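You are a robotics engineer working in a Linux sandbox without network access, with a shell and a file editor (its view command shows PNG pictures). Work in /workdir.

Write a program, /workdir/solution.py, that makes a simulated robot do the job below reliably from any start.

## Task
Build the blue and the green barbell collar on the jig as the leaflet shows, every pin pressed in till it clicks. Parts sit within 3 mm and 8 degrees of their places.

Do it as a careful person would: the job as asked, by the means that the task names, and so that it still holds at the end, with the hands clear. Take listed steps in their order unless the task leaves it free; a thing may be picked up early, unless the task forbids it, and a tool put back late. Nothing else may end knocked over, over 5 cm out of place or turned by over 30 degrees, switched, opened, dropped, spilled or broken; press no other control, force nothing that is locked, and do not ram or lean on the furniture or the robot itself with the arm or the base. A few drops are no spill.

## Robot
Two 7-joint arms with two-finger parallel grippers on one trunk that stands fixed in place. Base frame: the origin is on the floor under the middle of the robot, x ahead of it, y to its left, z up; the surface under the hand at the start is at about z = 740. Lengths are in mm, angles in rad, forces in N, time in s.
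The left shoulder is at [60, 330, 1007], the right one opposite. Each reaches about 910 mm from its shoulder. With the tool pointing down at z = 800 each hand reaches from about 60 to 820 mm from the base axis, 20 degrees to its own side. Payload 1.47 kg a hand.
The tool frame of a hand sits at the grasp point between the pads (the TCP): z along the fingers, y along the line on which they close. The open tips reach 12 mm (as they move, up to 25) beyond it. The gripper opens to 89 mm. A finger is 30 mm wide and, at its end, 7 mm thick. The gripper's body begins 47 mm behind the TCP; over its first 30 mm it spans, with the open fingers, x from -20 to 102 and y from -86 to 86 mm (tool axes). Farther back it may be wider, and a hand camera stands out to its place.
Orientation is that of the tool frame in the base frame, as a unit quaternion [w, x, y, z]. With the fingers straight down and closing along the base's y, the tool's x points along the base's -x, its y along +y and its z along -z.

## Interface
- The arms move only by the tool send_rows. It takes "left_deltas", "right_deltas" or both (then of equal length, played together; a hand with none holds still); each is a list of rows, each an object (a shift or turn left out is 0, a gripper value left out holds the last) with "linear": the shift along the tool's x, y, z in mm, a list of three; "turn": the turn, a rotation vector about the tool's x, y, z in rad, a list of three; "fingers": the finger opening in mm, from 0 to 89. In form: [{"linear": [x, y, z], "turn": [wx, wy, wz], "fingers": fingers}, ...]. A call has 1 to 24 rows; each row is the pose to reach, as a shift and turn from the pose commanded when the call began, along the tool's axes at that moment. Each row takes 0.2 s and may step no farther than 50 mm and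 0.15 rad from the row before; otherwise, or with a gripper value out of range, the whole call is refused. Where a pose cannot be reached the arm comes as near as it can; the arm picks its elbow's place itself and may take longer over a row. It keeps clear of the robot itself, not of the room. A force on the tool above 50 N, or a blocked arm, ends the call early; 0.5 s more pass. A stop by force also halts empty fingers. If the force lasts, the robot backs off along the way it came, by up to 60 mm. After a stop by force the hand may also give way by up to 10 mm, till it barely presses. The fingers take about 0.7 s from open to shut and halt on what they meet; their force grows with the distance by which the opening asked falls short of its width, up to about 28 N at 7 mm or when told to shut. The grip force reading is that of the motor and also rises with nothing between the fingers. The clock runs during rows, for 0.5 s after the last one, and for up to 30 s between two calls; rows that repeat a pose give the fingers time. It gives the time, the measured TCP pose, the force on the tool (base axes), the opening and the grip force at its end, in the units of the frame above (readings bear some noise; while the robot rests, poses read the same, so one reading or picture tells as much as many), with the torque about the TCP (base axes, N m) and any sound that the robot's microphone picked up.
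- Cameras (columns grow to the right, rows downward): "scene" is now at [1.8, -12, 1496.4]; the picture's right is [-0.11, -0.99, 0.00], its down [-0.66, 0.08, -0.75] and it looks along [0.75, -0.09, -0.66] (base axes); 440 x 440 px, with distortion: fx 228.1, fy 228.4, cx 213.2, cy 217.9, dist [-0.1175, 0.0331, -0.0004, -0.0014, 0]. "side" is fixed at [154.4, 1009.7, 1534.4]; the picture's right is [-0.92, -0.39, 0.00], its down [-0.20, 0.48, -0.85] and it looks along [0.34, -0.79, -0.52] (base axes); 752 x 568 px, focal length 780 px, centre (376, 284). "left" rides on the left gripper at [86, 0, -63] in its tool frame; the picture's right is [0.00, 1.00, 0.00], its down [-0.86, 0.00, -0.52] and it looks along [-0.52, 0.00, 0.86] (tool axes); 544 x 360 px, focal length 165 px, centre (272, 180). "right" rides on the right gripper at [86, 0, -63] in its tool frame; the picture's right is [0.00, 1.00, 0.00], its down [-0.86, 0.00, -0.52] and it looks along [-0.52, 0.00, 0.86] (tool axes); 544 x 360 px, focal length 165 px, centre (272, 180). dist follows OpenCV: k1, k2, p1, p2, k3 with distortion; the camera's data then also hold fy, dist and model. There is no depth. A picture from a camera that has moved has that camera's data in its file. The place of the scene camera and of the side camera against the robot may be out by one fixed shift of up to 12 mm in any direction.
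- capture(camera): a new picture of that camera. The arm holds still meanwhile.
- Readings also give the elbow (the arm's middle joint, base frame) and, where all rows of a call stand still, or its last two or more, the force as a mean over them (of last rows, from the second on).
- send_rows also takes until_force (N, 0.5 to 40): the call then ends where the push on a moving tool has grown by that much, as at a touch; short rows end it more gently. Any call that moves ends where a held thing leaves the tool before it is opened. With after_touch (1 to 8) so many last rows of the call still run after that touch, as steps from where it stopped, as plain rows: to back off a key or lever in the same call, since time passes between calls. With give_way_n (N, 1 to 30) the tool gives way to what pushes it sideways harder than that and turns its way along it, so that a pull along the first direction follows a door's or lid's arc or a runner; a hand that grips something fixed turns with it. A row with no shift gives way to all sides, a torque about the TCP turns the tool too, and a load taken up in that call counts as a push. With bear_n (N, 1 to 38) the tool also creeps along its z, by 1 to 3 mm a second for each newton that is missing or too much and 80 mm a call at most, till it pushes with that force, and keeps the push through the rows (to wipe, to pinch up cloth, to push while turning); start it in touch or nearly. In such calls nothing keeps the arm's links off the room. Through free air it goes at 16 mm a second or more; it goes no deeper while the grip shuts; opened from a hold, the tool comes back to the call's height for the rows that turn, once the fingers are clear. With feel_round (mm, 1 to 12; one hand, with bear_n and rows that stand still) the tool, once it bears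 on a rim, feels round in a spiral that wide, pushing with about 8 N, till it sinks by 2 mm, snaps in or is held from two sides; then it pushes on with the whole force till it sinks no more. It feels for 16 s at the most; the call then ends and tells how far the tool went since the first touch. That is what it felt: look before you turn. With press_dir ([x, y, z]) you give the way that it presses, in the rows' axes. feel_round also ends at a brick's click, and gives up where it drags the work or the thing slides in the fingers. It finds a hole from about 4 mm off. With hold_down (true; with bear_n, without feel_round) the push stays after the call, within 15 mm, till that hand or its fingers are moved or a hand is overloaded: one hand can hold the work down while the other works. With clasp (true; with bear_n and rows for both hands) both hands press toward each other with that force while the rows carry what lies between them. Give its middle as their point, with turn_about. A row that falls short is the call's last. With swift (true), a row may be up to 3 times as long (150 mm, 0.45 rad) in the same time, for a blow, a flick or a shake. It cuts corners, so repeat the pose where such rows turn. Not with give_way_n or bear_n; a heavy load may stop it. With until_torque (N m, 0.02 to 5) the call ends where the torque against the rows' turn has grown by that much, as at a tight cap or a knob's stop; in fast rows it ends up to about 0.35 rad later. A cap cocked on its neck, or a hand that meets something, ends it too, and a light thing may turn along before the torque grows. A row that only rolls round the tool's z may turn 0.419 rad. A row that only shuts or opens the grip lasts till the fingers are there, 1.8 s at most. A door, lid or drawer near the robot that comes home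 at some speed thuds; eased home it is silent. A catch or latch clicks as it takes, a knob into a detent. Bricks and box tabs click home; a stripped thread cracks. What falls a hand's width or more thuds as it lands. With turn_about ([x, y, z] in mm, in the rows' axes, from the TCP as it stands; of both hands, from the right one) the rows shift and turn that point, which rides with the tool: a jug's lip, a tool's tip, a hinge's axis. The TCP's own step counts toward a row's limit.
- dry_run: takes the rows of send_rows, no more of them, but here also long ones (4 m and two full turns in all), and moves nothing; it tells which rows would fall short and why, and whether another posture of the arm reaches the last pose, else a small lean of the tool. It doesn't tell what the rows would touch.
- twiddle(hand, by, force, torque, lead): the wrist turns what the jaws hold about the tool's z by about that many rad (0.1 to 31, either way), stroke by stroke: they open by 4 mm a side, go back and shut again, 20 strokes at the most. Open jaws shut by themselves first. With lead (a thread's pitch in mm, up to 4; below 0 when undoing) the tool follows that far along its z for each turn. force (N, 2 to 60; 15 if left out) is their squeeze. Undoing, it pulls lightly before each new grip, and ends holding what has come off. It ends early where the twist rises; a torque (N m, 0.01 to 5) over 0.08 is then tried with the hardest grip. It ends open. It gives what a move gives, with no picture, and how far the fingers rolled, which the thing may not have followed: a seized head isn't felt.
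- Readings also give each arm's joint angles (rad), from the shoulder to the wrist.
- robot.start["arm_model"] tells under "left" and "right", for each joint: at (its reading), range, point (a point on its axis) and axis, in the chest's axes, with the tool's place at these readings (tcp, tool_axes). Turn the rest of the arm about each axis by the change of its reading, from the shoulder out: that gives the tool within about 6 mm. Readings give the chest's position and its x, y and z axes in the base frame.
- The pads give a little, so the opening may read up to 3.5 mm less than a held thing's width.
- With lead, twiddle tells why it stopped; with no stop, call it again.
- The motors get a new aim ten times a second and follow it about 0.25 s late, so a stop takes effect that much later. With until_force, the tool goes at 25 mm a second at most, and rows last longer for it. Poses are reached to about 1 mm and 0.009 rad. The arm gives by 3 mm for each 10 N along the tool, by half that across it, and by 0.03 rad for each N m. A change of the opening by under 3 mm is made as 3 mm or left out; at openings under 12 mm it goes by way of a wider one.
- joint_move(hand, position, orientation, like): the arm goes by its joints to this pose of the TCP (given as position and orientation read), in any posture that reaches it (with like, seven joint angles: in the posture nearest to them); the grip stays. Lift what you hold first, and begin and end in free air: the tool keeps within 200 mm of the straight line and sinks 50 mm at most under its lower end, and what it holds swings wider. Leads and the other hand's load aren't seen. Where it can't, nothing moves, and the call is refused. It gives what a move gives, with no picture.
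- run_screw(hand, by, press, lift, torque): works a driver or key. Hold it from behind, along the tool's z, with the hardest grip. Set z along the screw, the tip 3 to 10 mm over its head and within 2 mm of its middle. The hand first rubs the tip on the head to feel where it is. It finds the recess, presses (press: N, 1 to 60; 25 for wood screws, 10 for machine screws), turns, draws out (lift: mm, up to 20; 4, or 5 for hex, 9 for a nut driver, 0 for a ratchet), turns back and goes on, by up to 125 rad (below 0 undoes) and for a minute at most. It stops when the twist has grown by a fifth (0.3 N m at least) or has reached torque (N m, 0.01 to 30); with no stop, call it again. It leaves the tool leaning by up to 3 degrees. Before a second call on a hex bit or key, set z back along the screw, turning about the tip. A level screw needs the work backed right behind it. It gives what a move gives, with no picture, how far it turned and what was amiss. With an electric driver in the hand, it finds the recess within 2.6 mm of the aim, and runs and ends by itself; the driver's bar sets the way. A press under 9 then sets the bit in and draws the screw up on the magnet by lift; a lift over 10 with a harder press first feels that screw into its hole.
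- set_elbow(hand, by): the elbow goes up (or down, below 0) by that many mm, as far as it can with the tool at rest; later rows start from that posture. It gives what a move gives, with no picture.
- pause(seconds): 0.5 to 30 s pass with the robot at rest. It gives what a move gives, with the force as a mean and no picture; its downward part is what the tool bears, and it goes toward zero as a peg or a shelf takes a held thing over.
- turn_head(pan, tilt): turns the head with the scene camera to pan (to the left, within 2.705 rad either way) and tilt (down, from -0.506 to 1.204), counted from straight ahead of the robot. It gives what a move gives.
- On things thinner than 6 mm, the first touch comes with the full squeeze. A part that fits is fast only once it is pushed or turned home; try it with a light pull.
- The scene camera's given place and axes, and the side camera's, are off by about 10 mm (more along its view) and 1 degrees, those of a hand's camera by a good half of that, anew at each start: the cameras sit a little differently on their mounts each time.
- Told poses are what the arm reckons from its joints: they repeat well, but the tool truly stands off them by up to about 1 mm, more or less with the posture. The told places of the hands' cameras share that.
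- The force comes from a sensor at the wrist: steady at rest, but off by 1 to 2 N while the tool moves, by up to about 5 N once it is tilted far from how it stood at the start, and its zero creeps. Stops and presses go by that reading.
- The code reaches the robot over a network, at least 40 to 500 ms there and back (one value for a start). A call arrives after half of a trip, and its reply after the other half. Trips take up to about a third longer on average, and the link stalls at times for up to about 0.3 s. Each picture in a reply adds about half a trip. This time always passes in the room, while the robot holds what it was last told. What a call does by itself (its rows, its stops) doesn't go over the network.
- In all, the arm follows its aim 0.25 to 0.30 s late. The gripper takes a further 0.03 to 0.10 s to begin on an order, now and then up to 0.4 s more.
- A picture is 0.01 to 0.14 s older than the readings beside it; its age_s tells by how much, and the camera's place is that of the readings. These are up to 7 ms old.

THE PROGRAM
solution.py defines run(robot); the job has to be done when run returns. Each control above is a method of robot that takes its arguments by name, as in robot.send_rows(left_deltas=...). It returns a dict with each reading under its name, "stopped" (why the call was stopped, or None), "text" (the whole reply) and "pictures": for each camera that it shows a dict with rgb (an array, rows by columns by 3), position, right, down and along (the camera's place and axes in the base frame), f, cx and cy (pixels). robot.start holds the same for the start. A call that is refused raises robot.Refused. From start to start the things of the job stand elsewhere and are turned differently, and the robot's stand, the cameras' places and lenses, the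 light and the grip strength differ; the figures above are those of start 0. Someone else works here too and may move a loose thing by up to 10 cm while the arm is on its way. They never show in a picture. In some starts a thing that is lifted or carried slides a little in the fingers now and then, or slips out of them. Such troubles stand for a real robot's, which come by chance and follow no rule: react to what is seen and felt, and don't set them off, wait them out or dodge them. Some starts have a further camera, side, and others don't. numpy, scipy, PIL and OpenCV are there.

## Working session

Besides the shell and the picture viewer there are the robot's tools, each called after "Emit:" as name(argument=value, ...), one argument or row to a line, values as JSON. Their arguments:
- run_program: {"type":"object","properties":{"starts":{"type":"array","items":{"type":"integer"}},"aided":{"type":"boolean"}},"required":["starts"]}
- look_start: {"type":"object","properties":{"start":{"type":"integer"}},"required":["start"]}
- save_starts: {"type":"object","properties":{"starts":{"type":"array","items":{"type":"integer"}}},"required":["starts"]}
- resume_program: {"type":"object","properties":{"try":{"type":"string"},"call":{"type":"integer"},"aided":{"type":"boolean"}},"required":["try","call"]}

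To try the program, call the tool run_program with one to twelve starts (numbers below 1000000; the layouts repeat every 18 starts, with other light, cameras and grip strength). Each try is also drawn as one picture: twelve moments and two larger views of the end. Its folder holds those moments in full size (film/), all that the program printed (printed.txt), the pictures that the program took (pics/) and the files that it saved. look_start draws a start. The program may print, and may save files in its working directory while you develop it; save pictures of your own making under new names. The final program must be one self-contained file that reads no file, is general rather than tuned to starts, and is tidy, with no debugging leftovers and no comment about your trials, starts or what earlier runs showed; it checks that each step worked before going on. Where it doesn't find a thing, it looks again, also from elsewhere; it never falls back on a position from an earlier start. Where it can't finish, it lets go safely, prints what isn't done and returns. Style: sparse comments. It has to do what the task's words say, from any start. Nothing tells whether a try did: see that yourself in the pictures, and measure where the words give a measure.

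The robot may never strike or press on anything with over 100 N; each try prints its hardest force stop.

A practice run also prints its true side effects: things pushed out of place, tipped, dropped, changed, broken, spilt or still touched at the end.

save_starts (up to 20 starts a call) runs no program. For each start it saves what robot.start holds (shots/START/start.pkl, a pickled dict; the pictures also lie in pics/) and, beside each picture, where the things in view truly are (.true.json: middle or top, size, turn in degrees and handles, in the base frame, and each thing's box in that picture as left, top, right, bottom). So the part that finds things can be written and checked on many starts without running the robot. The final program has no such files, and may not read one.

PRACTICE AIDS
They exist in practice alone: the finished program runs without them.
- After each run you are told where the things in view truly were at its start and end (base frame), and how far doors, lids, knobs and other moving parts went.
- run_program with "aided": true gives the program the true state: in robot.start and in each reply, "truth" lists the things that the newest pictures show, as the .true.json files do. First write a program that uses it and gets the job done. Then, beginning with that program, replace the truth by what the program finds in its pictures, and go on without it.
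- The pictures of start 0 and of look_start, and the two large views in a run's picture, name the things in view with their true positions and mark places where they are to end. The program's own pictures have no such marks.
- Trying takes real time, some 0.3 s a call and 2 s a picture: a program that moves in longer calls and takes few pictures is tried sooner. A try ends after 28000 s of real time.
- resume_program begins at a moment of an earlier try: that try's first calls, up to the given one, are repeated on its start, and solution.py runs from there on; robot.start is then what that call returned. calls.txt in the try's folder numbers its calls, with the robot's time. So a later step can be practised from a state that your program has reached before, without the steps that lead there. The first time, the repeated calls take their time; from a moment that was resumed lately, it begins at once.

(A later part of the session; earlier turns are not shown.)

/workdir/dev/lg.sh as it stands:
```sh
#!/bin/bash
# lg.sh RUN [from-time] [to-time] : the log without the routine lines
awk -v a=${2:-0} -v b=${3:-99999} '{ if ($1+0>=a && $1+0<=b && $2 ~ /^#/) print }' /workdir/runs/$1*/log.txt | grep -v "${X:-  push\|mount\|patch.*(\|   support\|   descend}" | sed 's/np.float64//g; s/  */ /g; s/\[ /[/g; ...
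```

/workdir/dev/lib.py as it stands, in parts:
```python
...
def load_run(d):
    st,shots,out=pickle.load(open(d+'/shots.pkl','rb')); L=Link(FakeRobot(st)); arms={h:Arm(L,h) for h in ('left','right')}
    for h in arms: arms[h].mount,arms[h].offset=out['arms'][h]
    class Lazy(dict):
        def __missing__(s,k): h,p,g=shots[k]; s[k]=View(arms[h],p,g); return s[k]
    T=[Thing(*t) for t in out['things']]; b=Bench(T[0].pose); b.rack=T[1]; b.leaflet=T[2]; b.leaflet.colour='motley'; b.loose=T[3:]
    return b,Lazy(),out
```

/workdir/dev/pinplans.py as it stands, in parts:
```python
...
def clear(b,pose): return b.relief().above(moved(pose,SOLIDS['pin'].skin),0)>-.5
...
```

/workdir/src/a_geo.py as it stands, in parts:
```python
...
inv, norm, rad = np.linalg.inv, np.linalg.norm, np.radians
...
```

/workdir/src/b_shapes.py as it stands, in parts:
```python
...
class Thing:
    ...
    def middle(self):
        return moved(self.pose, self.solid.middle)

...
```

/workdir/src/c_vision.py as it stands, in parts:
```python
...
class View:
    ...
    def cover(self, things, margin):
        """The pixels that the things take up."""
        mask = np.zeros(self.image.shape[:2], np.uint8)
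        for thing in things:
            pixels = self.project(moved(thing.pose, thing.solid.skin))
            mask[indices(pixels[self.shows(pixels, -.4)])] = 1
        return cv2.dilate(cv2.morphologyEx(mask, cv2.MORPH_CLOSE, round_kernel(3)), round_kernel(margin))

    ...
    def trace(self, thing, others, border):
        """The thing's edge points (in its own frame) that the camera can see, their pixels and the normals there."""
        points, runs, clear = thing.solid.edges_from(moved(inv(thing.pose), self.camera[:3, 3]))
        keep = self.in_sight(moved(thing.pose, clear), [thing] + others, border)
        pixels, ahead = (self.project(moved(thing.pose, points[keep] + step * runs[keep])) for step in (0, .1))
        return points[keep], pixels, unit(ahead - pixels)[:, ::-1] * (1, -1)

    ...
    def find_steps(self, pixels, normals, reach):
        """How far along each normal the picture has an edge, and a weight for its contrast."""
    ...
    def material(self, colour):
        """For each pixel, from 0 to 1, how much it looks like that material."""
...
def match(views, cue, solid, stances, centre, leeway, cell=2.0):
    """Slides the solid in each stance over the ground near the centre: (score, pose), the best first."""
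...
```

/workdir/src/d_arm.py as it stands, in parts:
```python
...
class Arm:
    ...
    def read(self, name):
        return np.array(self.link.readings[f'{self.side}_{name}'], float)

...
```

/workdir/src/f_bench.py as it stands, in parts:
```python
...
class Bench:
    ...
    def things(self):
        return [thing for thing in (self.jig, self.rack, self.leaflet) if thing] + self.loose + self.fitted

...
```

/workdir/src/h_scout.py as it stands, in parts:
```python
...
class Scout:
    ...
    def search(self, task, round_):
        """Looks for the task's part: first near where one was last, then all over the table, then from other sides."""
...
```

View /workdir/v/a.png

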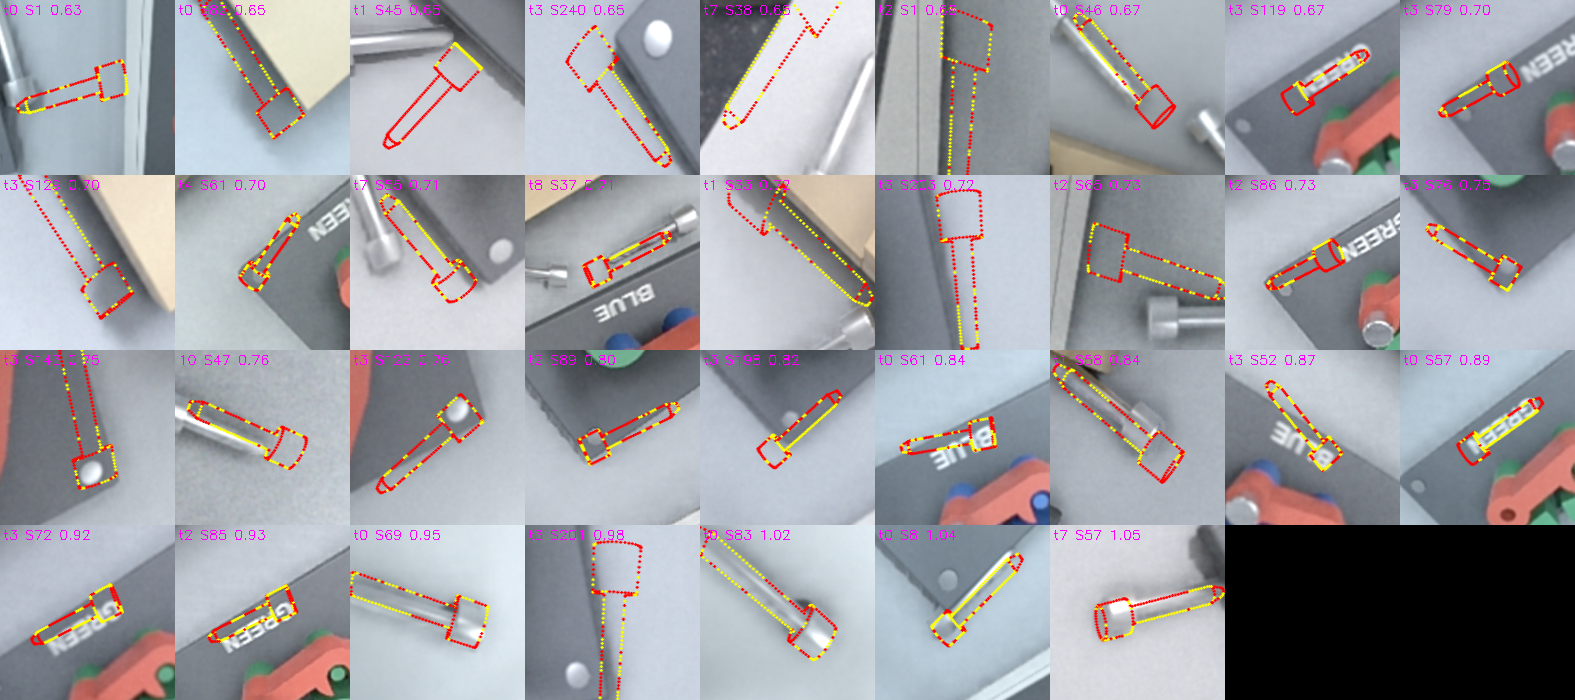

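```bash
cd /workdir && for s in 0 2 4 7 8 10; do echo == $s; X="  push\|mount\|patch.*(\|   support\|worth\|base\|inspect\|deliver\|glints\|TASK\|  >" W=125 dev/lg.sh 020_start$s | grep -B1 -A${A:-3} "SETBACK" | grep -v "^--"; done
```

```text
== 0
 615 #465 seat 5.38 [-0.3 -0.2 5.4] [-0.9 -0.1 0.]
 615 #465 SETBACK it does not go down into its place
 635 #482 seat 0.43 [-0.2 -0.3 0.4] [-1. -0.4 0.2]
 639 #486 placed 0.86 357 0.59 [-0.2 0.4 0.3] [-0.1 0. -0.1] S32
 647 #491 PLAN lever of the blue collar left 4.47 True opening 21.1 lean 8.0 8.0
 969 #742 grip pin gap 11.7 width 11.8 miss [0.8 0.5 -0.8] [-1. 0.7 0.2]
 970 #743 SETBACK stopped in row 2 (left hand): the held thing left the tool; the commanded pose is now the measured one
 970 #744 LOST pin [445.6 -16.2 788.1] 0.0 S48
1008 #768 pin [455.4 -0.9 743.9] [(1.35), (0.87), (0.46)] [455.8 1.3 745.4] S49
1008 #768 pin [455.4 -0.9 743.9] [(0.58), (0.02), (0.02)] [447.2 -35.5 745.4] S50
1019 #775 relocate pin 0.56 142 [456.3 1.6 745.4] S51
1019 #775 SETBACK the fingers have no room
1021 #778 PLAN pin of the blue catch jaw left 14.14 False opening 19.8 lean 0.0 0.0
1028 #782 relocate pin 0.68 132 [455.8 1.7 745.4] S52
1036 #789 descend [0.7 -0.4 3.9]
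1036 #789 SETBACK the fingers met something on the way down
1053 #800 pin [455.8 1.7 745.4] [(1.22), (0.91), (0.46)] [455.6 1.1 745.4] S53
1053 #800 pin [455.8 1.7 745.4] [(-0.1), (0.34), (0.45)] [453.4 -30.1 745.4] S54
1063 #806 PLAN pin of the blue catch jaw right 11.71 True opening 19.8 lean 52.0 32.0
== 2
 324 #225 seat 3.7 [0.8 0.2 3.7] [0.3 -0.7 0.3]
 324 #225 SETBACK it does not go down into its place
 342 #240 seat 5.94 [-1.3 0.9 5.9] [0.4 0.1 0.9]
 342 #240 SETBACK it does not go down into its place
 360 #255 seat 0.65 [0.5 0.1 0.6] [0.1 -0.7 0.5]
 364 #259 placed 0.92 346 0.82 [-0. -0.5 0.5] [0.4 0. 0.4] S10
 375 #265 PLAN catch jaw of the blue collar left 0.2 True opening 29.98 lean 0.0 0.0
 495 #352 grip lever jaw gap 14.4 width 13.98 miss [0.4 -0.5 -0.] [-0.6 0.4 0.3]
 500 #356 SETBACK stopped in row 7 (left hand): the held thing left the tool; the commanded pose is now the measured one
 500 #357 LOST lever jaw [688. 298.7 855.9] 0.0 S18
 515 #369 clump [707.4 330.1 756.] 26977.01
 515 #369 clump [676. 297.8 765.4] 1523.55
 587 #415 grip lever jaw gap 0.0 width 13.98 miss [-0.8 0.2 -0.3] [-0.2 0.9 0.3]
 589 #416 SETBACK the fingers did not get the lever jaw
 606 #429 clump [668.4 287.9 755.6] 22748.46
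 606 #429 resting 0.73 [659.1 281.6 759.5] [-0. 0. 1.] S24
 606 #431 PLAN lever jaw of the blue collar left 0.25 True opening 29.98 lean 0.0 0.0
 801 #558 grip lever gap 9.2 width 9.1 miss [0.1 0.3 -0.1] [0.5 -1.3 1.2]
 803 #561 SETBACK stopped in row 2 (right hand): the held thing left the tool; the commanded pose is now the measured one
 803 #562 LOST lever [464.4 -174. 849.6] 0.0 S35
 821 #575 clump [453.5 -142.8 753.5] 24786.29
 821 #575 clump [478.6 -178.5 749.6] 3342.19
1628 #1163 grip pin gap 12.0 width 11.8 miss [0.8 -1. -0.8] [-0.4 0.4 -0.5]
1630 #1166 SETBACK stopped in row 1 (left hand): the held thing left the tool; the commanded pose is now the measured one
1630 #1167 LOST pin [518.5 -174.6 797.6] 0.0 S79
1674 #1194 pin [526.6 -167.8 744.4] [(1.43), (1.07), (0.76)] [530.2 -167.4 746.] S80
1674 #1194 pin [526.6 -167.8 744.4] [(0.23), (0.25), (0.22)] [545.7 -154.5 746.] S81
== 4
 592 #407 grip lever jaw gap 0.0 width 13.98 miss [0.1 -0.8 0.2] [0.6 0.2 -0.1]
 594 #408 SETBACK the fingers did not get the lever jaw
 618 #422 clump [490. -390.7 759.8] 6667.74
 618 #422 resting 0.35 [483.3 -419.2 759.2] [-0. -0. 1.] S24
 618 #422 leaning 0.22 [485.6 -412.2 759.6] [-0. 0.1 -1.] S25
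1162 #827 grip pin gap 11.6 width 11.8 miss [-0. 0.6 -0.7] [0.6 1.1 -1.1]
1165 #831 SETBACK stopped in row 1 (right hand): the held thing left the tool; the commanded pose is now the measured one
1165 #832 LOST pin [566.1 -366.1 846.7] 0.0 S55
1198 #854 pin [585.3 -419.7 744.] [(1.49), (1.43), (0.73)] [582.9 -420.8 745.6] S56
1198 #854 pin [585.3 -419.7 744.] [(0.34), (0.55), (0.35)] [596.6 -419.7 745.6] S57
== 7
 371 #255 grip catch jaw gap 0.0 width 13.98 miss [0.1 0.1 0.8] [-0.7 0. -0.2]
 372 #256 SETBACK the fingers did not get the catch jaw
 393 #269 clump [718.2 226.8 767.3] 3542.93
 393 #269 resting 0.79 [705.8 253.7 758.8] [-0. 0. 1.] S11
 393 #271 PLAN catch jaw of the blue collar left 0.2 True opening 29.98 lean 0.0 0.0
 436 #300 seat 2.86 [0.1 0.3 2.9] [-0.4 -0.1 -0.6]
 436 #300 SETBACK it does not go down into its place
 457 #317 seat 0.14 [0.1 0.3 0.1] [-2.3 1.8 3.6]
 462 #321 placed 0.87 391 0.54 [-0. -0.3 0.3] [-0.3 0.1 -0.1] S15
 469 #326 PLAN catch jaw of the green collar right 3.42 True opening 30.6 lean 8.0 8.0
== 8
 758 #441 grip lever gap 0.0 width 9.1 miss [-0.8 0.5 -0.3] [0.2 -0.2 -0.9]
 760 #442 SETBACK the fingers did not get the lever
 796 #459 clump [348.9 -344.5 755.4] 17885.05
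 796 #459 resting 0.73 [355.3 -355. 748.4] [0. -0. 1.] S26
 809 #466 PLAN lever of the green collar left 5.4 True opening 25.1 lean 8.0 8.0
2173 #1303 probe [-3.6 0.] 39.84 [4.9 -0.4 39.8] [-0.1 -0.1 0.]
2174 #1304 SETBACK it does not find its way in
2190 #1315 probe [0. 0.] 40.43 [0.6 -1.4 40.4] [-0.1 -0.3 -0.4]
2199 #1321 probe [0. 1.] 38.46 [-0.7 -1.6 38.5] [-0.1 -0.1 -0.4]
2207 #1327 probe [0. -1.] 40.36 [0.2 0.7 40.4] [-0.2 -0.5 -0.1]
== 10
 270 #202 seat 4.92 [-0.3 0. 4.9] [0.3 0.1 -0.9]
 270 #202 SETBACK it does not go down into its place
 285 #215 seat 0.33 [0.5 0. 0.3] [0.8 -0.6 -0.2]
 289 #219 placed 0.82 337 0.98 [0. -0.7 0.6] [0.1 0. 0.2] S6
 301 #225 PLAN catch jaw of the blue collar left 0.2 True opening 29.98 lean 0.0 0.0
 401 #301 relocate lever jaw 0.37 342 [548. 251. 758.9] S13
 401 #301 SETBACK the lever jaw is no longer where it was
 404 #304 PLAN lever jaw of the blue collar left 1.29 True opening 29.98 lean 0.0 0.0
 413 #309 relocate lever jaw 0.94 401 [637.7 281.9 758.9] S14
 422 #316 descend [0.2 -0.9 -0.1]
 478 #358 grip lever jaw gap 14.5 width 13.98 miss [0.2 -0.5 -0.] [0.1 0.1 -0.7]
 495 #370 SETBACK it met something on the way down
 514 #386 seat 0.7 [0.2 0.7 0.7] [0. 0. -0.2]
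 518 #390 placed 0.82 317 0.73 [0.4 -0.4 0.1] [-0.1 -0.4 0.2] S20
 526 #395 PLAN lever of the blue collar left 2.4 True opening 25.1 lean 8.0 8.0
```

```bash
cd /workdir && export X="  push\|mount\|patch.*(\|   support\|worth\|glints\|TASK\|  >" W=150; dev/lg.sh 020_start4 570 720; echo; dev/lg.sh 020_start2 500 630; echo;  dev/lg.sh 020_start2 803 1000;  echo; dev/lg.sh 020_start8 2050 2260
```

```text
 572 #393 PLAN lever jaw of the green collar right 0.2 True opening 29.98 lean 0.0 0.0
 580 #398 relocate lever jaw 0.92 395 [469.1 -340.1 759.3] S23
 591 #406 descend [0.1 -0.8 0.2]
 592 #407 grip lever jaw gap 0.0 width 13.98 miss [0.1 -0.8 0.2] [0.6 0.2 -0.1]
 594 #408 SETBACK the fingers did not get the lever jaw
 618 #422 clump [490. -390.7 759.8] 6667.74
 618 #422 resting 0.35 [483.3 -419.2 759.2] [-0. -0. 1.] S24
 618 #422 leaning 0.22 [485.6 -412.2 759.6] [-0. 0.1 -1.] S25
 618 #422 leaning 0.26 [485.8 -412.5 758.9] [0.1 0.1 -1.] S26
 618 #424 PLAN lever jaw of the green collar right 0.2 True opening 29.98 lean 0.0 0.0
 636 #429 relocate lever jaw 0.9 337 [482.8 -421. 759.2] S27
 646 #436 descend [-0.2 0.7 -0.3]
 647 #437 grip lever jaw gap 14.4 width 13.98 miss [-0.1 0.5 1.] [0. -0.4 0.]
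 648 #438 deliver 0.0 True
 655 #444 inspect lever jaw anchor 0.86 1044 [-0.3 -0.1 -0.5] held 0.87 191 1 [0.4 0.1 -1.2] [0.8 -0.1 1.3] S28
 669 #454 seat 0.81 [-0.3 0.8 0.8] [0.3 0.2 0.1]
 673 #458 placed 0.84 315 0.87 [0.4 -0.4 0.3] [-0.1 -0.1 0.4] S29
 683 #463 PLAN lever of the blue collar left 6.19 True opening 25.1 lean 8.0 8.0
 688 #467 relocate lever 0.88 339 [424.8 300.1 749.7] S30
 698 #474 descend [-0.7 0.2 0.1]
 700 #475 grip lever gap 9.1 width 9.1 miss [-0.8 0.2 0.1] [0. 0.8 0.7]
 700 #476 deliver 0.85 True
 709 #482 inspect lever anchor 0.83 950 [0.7 0.5 0.1] held 0.87 299 1 [0. -0. -0.1] [0. 0.1 0.6] S31

 500 #356 SETBACK stopped in row 7 (left hand): the held thing left the tool; the commanded pose is now the measured one
 500 #357 LOST lever jaw [688. 298.7 855.9] 0.0 S18
 515 #369 clump [707.4 330.1 756.] 26977.01
 515 #369 clump [676. 297.8 765.4] 1523.55
 537 #382 clump [708.2 331.5 755.9] 23664.17
 537 #382 clump [673.8 295.4 758.8] 2972.98
 537 #382 resting 0.57 [704.9 327.9 759.3] [-0. 0. 1.] S19
 537 #382 leaning 0.6 [705. 327.9 759.3] [-0. -0. 1.] S20
 556 #393 collar hinge jaw of the blue collar 0.84 0.63 [0.2 -0.2 0.4] [0.2 0.1 -0.1]
 556 #393 collar catch jaw of the blue collar 0.82 0.46 [0.2 -0.1 -0.1] [0.3 0.1 -0.3]
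 556 #393 S21
 568 #401 collar hinge jaw of the green collar 0.91 0.88 [-0. -0.3 0.8] [0.1 0. 0.2]
 568 #401 collar catch jaw of the green collar 0.86 0.91 [-0.4 -0.3 0.3] [0.4 -0.2 -0.4]
 568 #401 S22
 568 #403 PLAN lever jaw of the blue collar left 0.4 True opening 29.98 lean 0.0 0.0
 576 #407 relocate lever jaw 0.87 333 [705.3 328.2 759.3] S23
 586 #414 descend [-0.8 0.2 -0.5]
 587 #415 grip lever jaw gap 0.0 width 13.98 miss [-0.8 0.2 -0.3] [-0.2 0.9 0.3]
 589 #416 SETBACK the fingers did not get the lever jaw
 606 #429 clump [668.4 287.9 755.6] 22748.46
 606 #429 resting 0.73 [659.1 281.6 759.5] [-0. 0. 1.] S24
 606 #431 PLAN lever jaw of the blue collar left 0.25 True opening 29.98 lean 0.0 0.0
 620 #436 relocate lever jaw 0.89 335 [659.4 282. 759.5] S25
 629 #443 descend [0.5 0.5 -0.4]
 630 #444 grip lever jaw gap 14.4 width 13.98 miss [0.3 0.5 -0.5] [0.2 0.6 0.6]

 803 #561 SETBACK stopped in row 2 (right hand): the held thing left the tool; the commanded pose is now the measured one
 803 #562 LOST lever [464.4 -174. 849.6] 0.0 S35
 821 #575 clump [453.5 -142.8 753.5] 24786.29
 821 #575 clump [478.6 -178.5 749.6] 3342.19
 843 #588 clump [452.9 -142.5 753.4] 23663.41
 843 #588 clump [479.3 -179.2 748.2] 2901.68
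 843 #588 resting 0.77 [453.8 -144.1 753.3] [0.6 0.8 0.] S36
 864 #601 collar hinge jaw of the blue collar 0.81 0.57 [0.1 0.2 0.4] [0.3 0. 0.]
 864 #601 collar catch jaw of the blue collar 0.79 0.61 [0.4 0. 0.1] [0.4 0.1 0.2]
 864 #601 collar lever jaw of the blue collar 0.85 0.66 [0.3 0.1 0.5] [0. 0.3 0.2]
 864 #601 collar lever of the blue collar 0.92 0.62 [-0.1 -0.5 0.] [-0.6 0. -0.2]
 864 #601 S37
 876 #609 collar hinge jaw of the green collar 0.88 1.01 [-0.2 0. 0.7] [-0.1 -0.2 -0.4]
 876 #609 collar catch jaw of the green collar 0.85 0.96 [-0.3 -0.5 0.4] [0.5 -0.2 0.3]
 876 #609 collar lever jaw of the green collar 0.89 1.32 [0. 0.4 0.9] [0.4 0.3 0.3]
 876 #609 S38
 876 #611 PLAN lever of the green collar left 14.92 False opening 35.5 lean 6.5 55.0
 884 #615 relocate lever 0.95 222 [453.3 -143.8 753.3] S39
 895 #623 descend [0.2 0.6 0.3]
 896 #624 grip lever gap 19.6 width 19.5 miss [0.2 0.6 0.2] [-0.1 -0.2 0.1]
 897 #625 deliver 13.95 False
 910 #632 put down 0.0 False S40
 941 #650 clump [547. 291.3 751.5] 18159.84
 941 #650 resting 0.67 [547.4 292. 749.4] [0. -0. 1.] S41
 941 #650 leaning 0.66 [547.4 292. 749.4] [0. -0. 1.] S42
 941 #652 PLAN lever of the green collar left 2.4 True opening 25.1 lean 8.0 8.0
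 952 #656 relocate lever 0.84 363 [547.2 292. 749.4] S43
 958 #660 descend [-0.1 0.3 -0.2]
 960 #661 grip lever gap 8.8 width 9.1 miss [-0.2 0.4 0.] [-0.1 0.1 -0.2]
 961 #662 deliver 0.35 True
 969 #668 inspect lever anchor 0.78 1448 [0.4 -0.3 0.1] held 0.79 334 1 [-0.7 0.2 -0.2] [-0.1 0.8 -0.4] S44
 979 #675 seat 0.03 [0.7 0.7 0.] [-1. 0.9 3.8]
 984 #679 placed 0.78 347 1.2 [0.1 -0.6 0.8] [-0.2 -0.1 -0.5] S45
 992 #687 collar hinge jaw of the blue collar 0.8 0.52 [-0. 0.3 0.3] [-0. -0.1 -0.2]
 992 #687 collar catch jaw of the blue collar 0.83 0.64 [0.3 -0.1 0.4] [0.3 -0.1 0.3]
 992 #687 collar lever jaw of the blue collar 0.86 1.06 [0.3 0.2 0.8] [0.2 0.5 0.2]
 992 #687 collar lever of the blue collar 0.91 0.66 [-0. -0.5 0.3] [-0.7 -0. -0.2]
 992 #687 S46

2052 #1221 pad shows 0.08 405 S77
2052 #1223 PLAN pad of the green catch jaw right 0.0 True opening 24 lean 0.0 0.0
2063 #1228 relocate pad 0.92 124 [387.3 -125.8 759.7] S78
2075 #1235 descend [0.1 -0.4 -0.3]
2077 #1236 grip pad gap 8.1 width 8 miss [0.2 -0.4 -0.1] [0.1 -0.5 -0.2]
2078 #1237 deliver 0.0 True
2087 #1243 base ((0.8429319371727748), 191) [0.4 0.1 0.7] [-0.2 -0.2 -0.2]
2087 #1243 inspect pad anchor 0.79 1637 [-0.1 -0.2 0.5] held 0.63 82 1 [-0.4 -0.2 -0.6] [-0.1 0. 0.1] S79
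2096 #1248 probe [0. 0.] 40.35 [1.2 -0.2 40.3] [-0.2 -0.6 0.2]
2104 #1254 probe [0. 1.] 39.16 [-0.2 -2.1 39.2] [-0.2 -0.5 -0.1]
2112 #1260 probe [0. -1.] 38.45 [0.2 0.5 38.5] [-0.3 -0.5 0.]
2116 #1263 probe [1.8 0.] 40.26 [-1.8 -0.7 40.3] [-0.1 -0.4 -0.1]
2125 #1269 probe [-1.8 0.] 40.17 [1.6 -0.5 40.2] [-0.2 -0.2 -0.1]
2131 #1273 probe [1.8 1.] 40.05 [-1.4 -1.4 40.1] [0. -0.3 -0.5]
2139 #1279 probe [1.8 -1.] 40.35 [-2. 0.6 40.4] [0.1 -0.3 -0.2]
2148 #1285 probe [-1.8 1.] 40.07 [1.6 -2.1 40.1] [-0.5 -0.6 0.1]
2156 #1291 probe [-1.8 -1.] 39.75 [2.3 0.6 39.8] [0. -0.2 -0.3]
2164 #1297 probe [3.6 0.] 39.85 [-4.1 -0.6 39.9] [0. -0.6 -0.2]
2173 #1303 probe [-3.6 0.] 39.84 [4.9 -0.4 39.8] [-0.1 -0.1 0.]
2174 #1304 SETBACK it does not find its way in
2177 #1305 deliver 2.5 True
2182 #1310 base ((0.8636363636363636), 176) [0.5 0.2 0.8] [-0.1 -0.2 -0.1]
2182 #1310 inspect pad anchor 0.80 1630 [-0.1 -0.4 0.7] held 0.62 81 1 [-0.2 -0.1 -0.3] [0.1 0. -0.1] S80
2190 #1315 probe [0. 0.] 40.43 [0.6 -1.4 40.4] [-0.1 -0.3 -0.4]
2199 #1321 probe [0. 1.] 38.46 [-0.7 -1.6 38.5] [-0.1 -0.1 -0.4]
2207 #1327 probe [0. -1.] 40.36 [0.2 0.7 40.4] [-0.2 -0.5 -0.1]
2216 #1333 probe [1.8 0.] 19.74 [-1.3 -0.8 19.7] [0. -0.4 0.]
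2231 #1343 touch [-0.2 0.5 -1.]
2232 #1344 pressed -0.95 0
2236 #1348 pad shows 0.12 390 S81
2236 #1350 PLAN pad of the green lever jaw right 0.69 True opening 24 lean 0.0 0.0
2242 #1354 relocate pad 0.8 132 [387.4 -217.5 759.7] S82
2256 #1362 descend [-0. -0.3 -0.5]
2258 #1363 grip pad gap 8.1 width 8 miss [-0. -0.3 -0.4] [0.1 -0.5 -0.3]
2259 #1364 deliver 0.0 True
```

```bash
cd /workdir && python - <<'E'
import glob,re,collections
for kind in ('pin','pad'):
    C=[];P=[]
    for f in sorted(glob.glob('runs/020_*/log.txt')+glob.glob('runs/019_*/log.txt')):
        cur=None
        for l in open(f):
            m=re.search(r'inspect (\w+)',l)
            if m:
                cur=[] if m[1]==kind else None
                if cur is not None: C.append((f[5:16],l.split()[0],cur))
            m=re.search(r'probe \[.*?\] ([\d.]+) \[(.*?)\]',l)
            if m and cur is not None: cur.append((float(m[1]),[float(x) for x in m[2].split()][:2]))
    print(kind,sorted(collections.Counter(len(c[2]) for c in C).items()))
    for n,t,c in C:
        if len(c)>1: print(' ',n,t,' '.join('%.1f(%.1f,%.1f)'%(p,*xy) for p,xy in c[:6]))
E
grep -h "seat " runs/020_*/log.txt | awk '$4>2.5' | cut -c1-80; for s in 0 2 7 10; do grep -B3 "seat [2-9]\.[0-9]* " runs/020_start$s/log.txt | grep inspect | cut -c1-150; done;  grep -B2 "SETBACK it met" runs/020_start10/log.txt | cut -c1-150
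```

```text
pin [(1, 83), (2, 2), (3, 1), (4, 1)]
  019_start0/ 827 32.7(-0.0,-0.7) 32.5(2.5,-1.1) 32.9(-3.1,-0.4) 19.8(0.1,-2.3)
  019_start0/ 1012 33.3(0.1,1.0) 19.5(2.6,0.3)
  019_start3/ 2121 33.2(-0.2,-0.9) 33.1(-2.1,-0.2) 19.0(2.1,-0.0)
  020_start1/ 1278 35.1(-0.3,-0.8) 21.7(-2.7,-0.4)
pad [(1, 55), (2, 3), (3, 2), (4, 5), (11, 2)]
  019_start5/ 1809 39.0(-0.6,-1.2) 39.6(0.2,0.4) 15.8(0.3,-1.8)
  019_start6/ 1542 39.6(-0.5,-2.2) 39.5(0.5,0.8) 37.4(0.2,-1.7) 39.5(1.9,-1.5) 39.6(-1.1,-1.5) 39.5(2.0,-0.0)
  020_start0/ 1828 38.5(-0.4,-0.1) 38.5(-0.1,1.6) 38.3(-0.0,-1.5) 19.8(2.0,-1.1)
  020_start0/ 1903 37.9(0.2,-1.2) 20.5(0.6,0.0)
  020_start0/ 1961 37.5(-0.5,-0.8) 37.5(-0.1,0.1) 35.8(0.4,-0.9) 20.2(2.0,-0.2)
  020_start10 1309 37.5(-0.4,0.5) 39.7(-0.4,0.6) 19.8(0.7,-1.4)
  020_start10 1479 39.0(-0.5,-1.0) 36.4(0.6,0.4) 38.6(0.3,-1.4) 19.6(1.7,-0.7)
  020_start11 2069 36.4(0.2,-0.3) 38.8(0.2,0.1) 37.8(-0.2,-1.3) 19.3(2.1,-1.1)
  020_start2/ 2266 40.0(0.4,-1.2) 19.9(-0.0,0.2)
  020_start7/ 1629 39.7(-0.6,-1.2) 20.3(0.4,0.2)
  020_start8/ 2087 40.4(1.2,-0.2) 39.2(-0.2,-2.1) 38.5(0.2,0.5) 40.3(-1.8,-0.7) 40.2(1.6,-0.5) 40.0(-1.4,-1.4)
  020_start8/ 2182 40.4(0.6,-1.4) 38.5(-0.7,-1.6) 40.4(0.2,0.7) 19.7(-1.3,-0.8)
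 615 #465 seat 5.38 [-0.3 -0.2  5.4] [-0.9 -0.1  0. ]
 270 #202 seat 4.92 [-0.3  0.   4.9] [ 0.3  0.1 -0.9]
 324 #225 seat 3.7 [0.8 0.2 3.7] [ 0.3 -0.7  0.3]
 342 #240 seat 5.94 [-1.3  0.9  5.9] [0.4 0.1 0.9]
 436 #300 seat 2.86 [0.1 0.3 2.9] [-0.4 -0.1 -0.6]
 602 #455 inspect lever jaw anchor 0.82 1386 [-0.3 -0.4 -0.4] held 0.92 257 1 [ 0.7 -0.2 -0.6] [ 0.4  0.3 -0.8] S30
 311 #215 inspect hinge jaw anchor 0.85 304 [ 0.1 -0.7  0.2] held 0.82 245 1 [ 0.4 -0.2 -0.5] [-0.1  0.1 -0.5] S7
 329 #230 inspect hinge jaw anchor 0.78 306 [ 0.1 -0.6  0.3] held 0.86 245 1 [ 0.1  0.  -0.1] [-0.  -0.3 -0.1] S8
 422 #290 inspect catch jaw anchor 0.88 666 [ 0.   0.2 -0.2] held 0.92 277 1 [-0.4  0.2 -0.7] [ 0.1 -0.2  0.6] S13
 258 #192 inspect hinge jaw anchor 0.71 321 [ 0.2 -1.1  0.1] held 0.80 251 1 [ 0.5 -0.4 -0.2] [-0.8 -0.5 -0.2] S4
 480 #359 deliver 0.0 True
 488 #365 inspect lever jaw anchor 0.80 1040 [-0.2 -0.3  0.1] held 0.83 188 1 [ 0.9 -0.2  2.3] [-0.5  1.   0.5] S18
 495 #370 SETBACK it met something on the way down
```

```bash
cd /workdir && cat > dev/k6.py <<'E'
exec(open('/workdir/dev/lib.py').read())
import re
R=[]
for d in sorted(glob.glob('/workdir/runs/020_*')+glob.glob('/workdir/runs/019_*')):
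    if not os.path.exists(d+'/shots.pkl'): continue
    b,V,out=load_run(d); seen=[]; things=[t for t in b.things if t.kind!='pin' and (t.kind in('jig','rack','leaflet') or abs(t.middle[2]-775)<12 and t.kind!='pad')]
    for l in open(d+'/log.txt'):
        m=re.match(r'.*#\d+ pin \[.*?\] \[(.*?)\] \[(.*)\] S(\d+)',l)
        if not m: continue
        w=max(float(x) for x in re.findall(r'\((-?[\d.]+)\)',m[1])); k=int(m[3]); n,slip,T,tag=out['shows'][k]; p=Thing(*T[0])
        if w<.6 or sum(norm(p.middle-s)<12 for s in seen)>1: continue
        seen.append(p.middle); f=[]
        for v in (V[n],V[n+1]):
            P,uv,nn=v.trace(p,things[:3],5)
            if len(P)<10: f.append((0,0,0,0,0)); continue
            o,wt=v.find_steps(uv,nn,2); hit=wt*(abs(o)<.8); head=P[:,2]>-.5
            c=v.cover([p],0)>0; ring=(v.cover([p],6)>0)&~(v.cover([p],3)>0); L=v.image.mean(2); bg=np.median(L[ring])
            f.append((hit[head].sum()/max(head.sum(),10),hit[~head].sum()/max((~head).sum(),10),np.mean(abs(np.log((L[c]+10)/(bg+10)))>.1),np.percentile(L[c],90)/bg,v.material('steel')[c].mean()))
        R.append((w,d[-10:],k,np.array(f),p.middle[2]>752))
        V.clear()
pickle.dump(R,open('/tmp/R.pkl','wb'))
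R.sort(key=lambda r:r[0])
for w,d,k,f,up in R:
    if .78<w<1.15: print('%.2f'%w,d,k,int(up),*f.mean(0).round(2),'|',*f.min(0).round(2))
T=np.array([r[3].mean(0) for r in R if r[0]>1.08]); print(len(T),np.percentile(T,[0,5,50],axis=0))
T=np.array([r[3].mean(0) for r in R if r[0]<.8]); print(len(T),np.percentile(T,[50,95,100],axis=0))
E
python dev/k6.py
```

```text
0.79 019_start3 131 1 0.29 0.27 0.75 1.19 0.81 | 0.26 0.27 0.69 1.07 0.74
0.79 019_start3 154 1 0.25 0.29 0.82 1.35 0.76 | 0.24 0.21 0.8 1.25 0.69
0.79 019_start3 162 1 0.23 0.3 0.81 1.61 0.83 | 0.2 0.29 0.8 1.54 0.8
0.79 020_start3 85 1 0.23 0.35 0.93 0.83 0.26 | 0.13 0.11 0.89 0.73 0.22
0.80 019_start3 180 1 0.17 0.31 0.95 0.79 0.15 | 0.04 0.28 0.93 0.79 0.13
0.80 019_start5 31 0 0.05 0.68 0.77 1.15 0.57 | 0.05 0.56 0.74 1.15 0.55
0.80 020_start2 89 1 0.39 0.19 0.48 1.31 0.37 | 0.39 0.15 0.27 1.01 0.32
0.82 019_start3 120 1 0.29 0.33 0.85 1.28 0.73 | 0.28 0.33 0.79 1.09 0.71
0.82 020_start3 68 1 0.36 0.29 0.83 1.54 0.84 | 0.32 0.28 0.8 1.49 0.8
0.82 020_start3 198 1 0.29 0.38 0.67 1.5 0.26 | 0.26 0.35 0.43 1.21 0.18
0.83 019_start3 57 0 0.21 0.26 0.41 1.64 0.58 | 0.19 0.17 0.41 1.62 0.56
0.84 019_start3 125 1 0.26 0.37 0.86 1.15 0.85 | 0.15 0.35 0.81 1.01 0.8
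0.84 020_start0 61 1 0.38 0.33 0.79 1.43 0.83 | 0.38 0.33 0.7 1.34 0.78
0.84 020_start1 58 0 0.15 0.55 0.64 1.3 0.74 | 0.11 0.5 0.6 1.21 0.71
0.87 020_start3 52 1 0.45 0.26 0.7 1.41 0.68 | 0.4 0.2 0.68 1.26 0.65
0.88 019_start3 155 1 0.44 0.37 0.21 1.43 0.41 | 0.42 0.34 0.21 1.32 0.4
0.88 019_start9 29 0 0.32 0.38 0.69 1.02 0.62 | 0.29 0.23 0.63 1.01 0.52
0.89 020_start0 57 1 0.2 0.69 0.7 2.25 0.84 | 0.13 0.69 0.65 2.25 0.81
0.89 020_start3 78 1 0.32 0.37 0.83 1.19 0.9 | 0.3 0.35 0.79 1.08 0.85
0.92 019_start3 68 0 0.19 0.38 0.41 1.49 0.55 | 0.19 0.37 0.35 1.43 0.46
0.92 020_start3 72 1 0.42 0.34 0.82 1.2 0.91 | 0.26 0.29 0.76 1.09 0.85
0.93 019_start0 36 0 0.31 0.46 0.46 1.25 0.68 | 0.09 0.26 0.35 1.18 0.64
0.93 020_start2 85 1 0.39 0.42 0.85 1.19 0.86 | 0.29 0.34 0.76 1.05 0.8
0.95 019_start6 43 0 0.28 0.48 0.84 1.56 0.91 | 0.28 0.43 0.78 1.53 0.9
0.95 020_start0 69 0 0.27 0.4 0.71 1.17 0.77 | 0.25 0.38 0.66 1.1 0.73
0.98 020_start3 201 1 0.09 0.29 0.46 1.08 0.23 | 0.09 0.2 0.45 1.07 0.2
1.00 019_start6 64 0 0.39 0.25 0.7 1.12 0.65 | 0.38 0.21 0.7 1.07 0.52
1.02 020_start0 83 0 0.3 0.56 0.52 1.28 0.64 | 0.25 0.53 0.34 1.16 0.53
1.04 019_start3 116 0 0.45 0.49 0.71 1.14 0.85 | 0.41 0.26 0.69 1.1 0.76
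1.05 020_start7 57 0 0.44 0.54 0.72 1.38 0.85 | 0.27 0.53 0.67 1.31 0.84
1.08 019_start3 52 0 0.43 0.3 0.8 2.14 0.86 | 0.34 0.28 0.76 1.95 0.85
1.09 019_start9 37 0 0.34 0.76 0.76 1.46 0.64 | 0.3 0.69 0.57 1.35 0.57
1.10 019_start0 29 0 0.44 0.49 0.8 1.93 0.86 | 0.19 0.3 0.72 1.7 0.8
1.10 019_start0 62 0 0.54 0.58 0.58 1.42 0.7 | 0.42 0.39 0.36 1.07 0.45
1.10 019_start3 78 0 0.3 0.46 0.64 1.57 0.91 | 0.29 0.4 0.6 1.43 0.9
1.10 019_start5 43 0 0.65 0.47 0.64 1.01 0.7 | 0.61 0.36 0.54 0.98 0.69
1.11 019_start0 33 0 0.38 0.6 0.65 1.28 0.7 | 0.13 0.49 0.54 1.09 0.6
1.11 019_start5 47 0 0.51 0.36 0.59 1.58 0.9 | 0.49 0.34 0.53 1.58 0.88
1.11 019_start6 42 0 0.5 0.41 0.79 1.65 0.84 | 0.44 0.4 0.75 1.47 0.83
1.12 20_start10 29 0 0.49 0.49 0.86 1.25 0.99 | 0.42 0.46 0.84 1.07 0.98
1.12 020_start3 40 0 0.39 0.45 0.44 1.16 0.8 | 0.37 0.36 0.41 1.1 0.69
1.13 019_start7 29 0 0.42 0.5 0.67 1.49 0.86 | 0.3 0.42 0.66 1.46 0.84
1.13 019_start7 48 0 0.49 0.5 0.65 1.22 0.51 | 0.22 0.26 0.55 1.14 0.1
1.14 019_start3 49 0 0.44 0.38 0.88 1.71 0.88 | 0.4 0.33 0.88 1.6 0.87
1.14 019_start9 40 0 0.35 0.35 0.71 1.71 0.78 | 0.31 0.3 0.67 1.65 0.74
1.14 019_start9 52 0 0.31 0.45 0.55 1.55 0.8 | 0.21 0.38 0.48 1.54 0.79
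1.14 019_start9 56 0 0.68 0.48 0.7 1.68 0.92 | 0.62 0.38 0.58 1.51 0.86
1.14 20_start10 50 0 0.66 0.58 0.75 1.05 0.88 | 0.66 0.39 0.66 0.94 0.78
166 [[0.22 0.34 0.44 0.97 0.51]
 [0.33 0.38 0.55 1.05 0.69]
 [0.54 0.57 0.7  1.41 0.86]]
73 [[0.2  0.29 0.62 1.11 0.32]
 [0.4  0.52 0.92 1.59 0.73]
 [0.49 0.64 0.95 2.24 0.83]]
```

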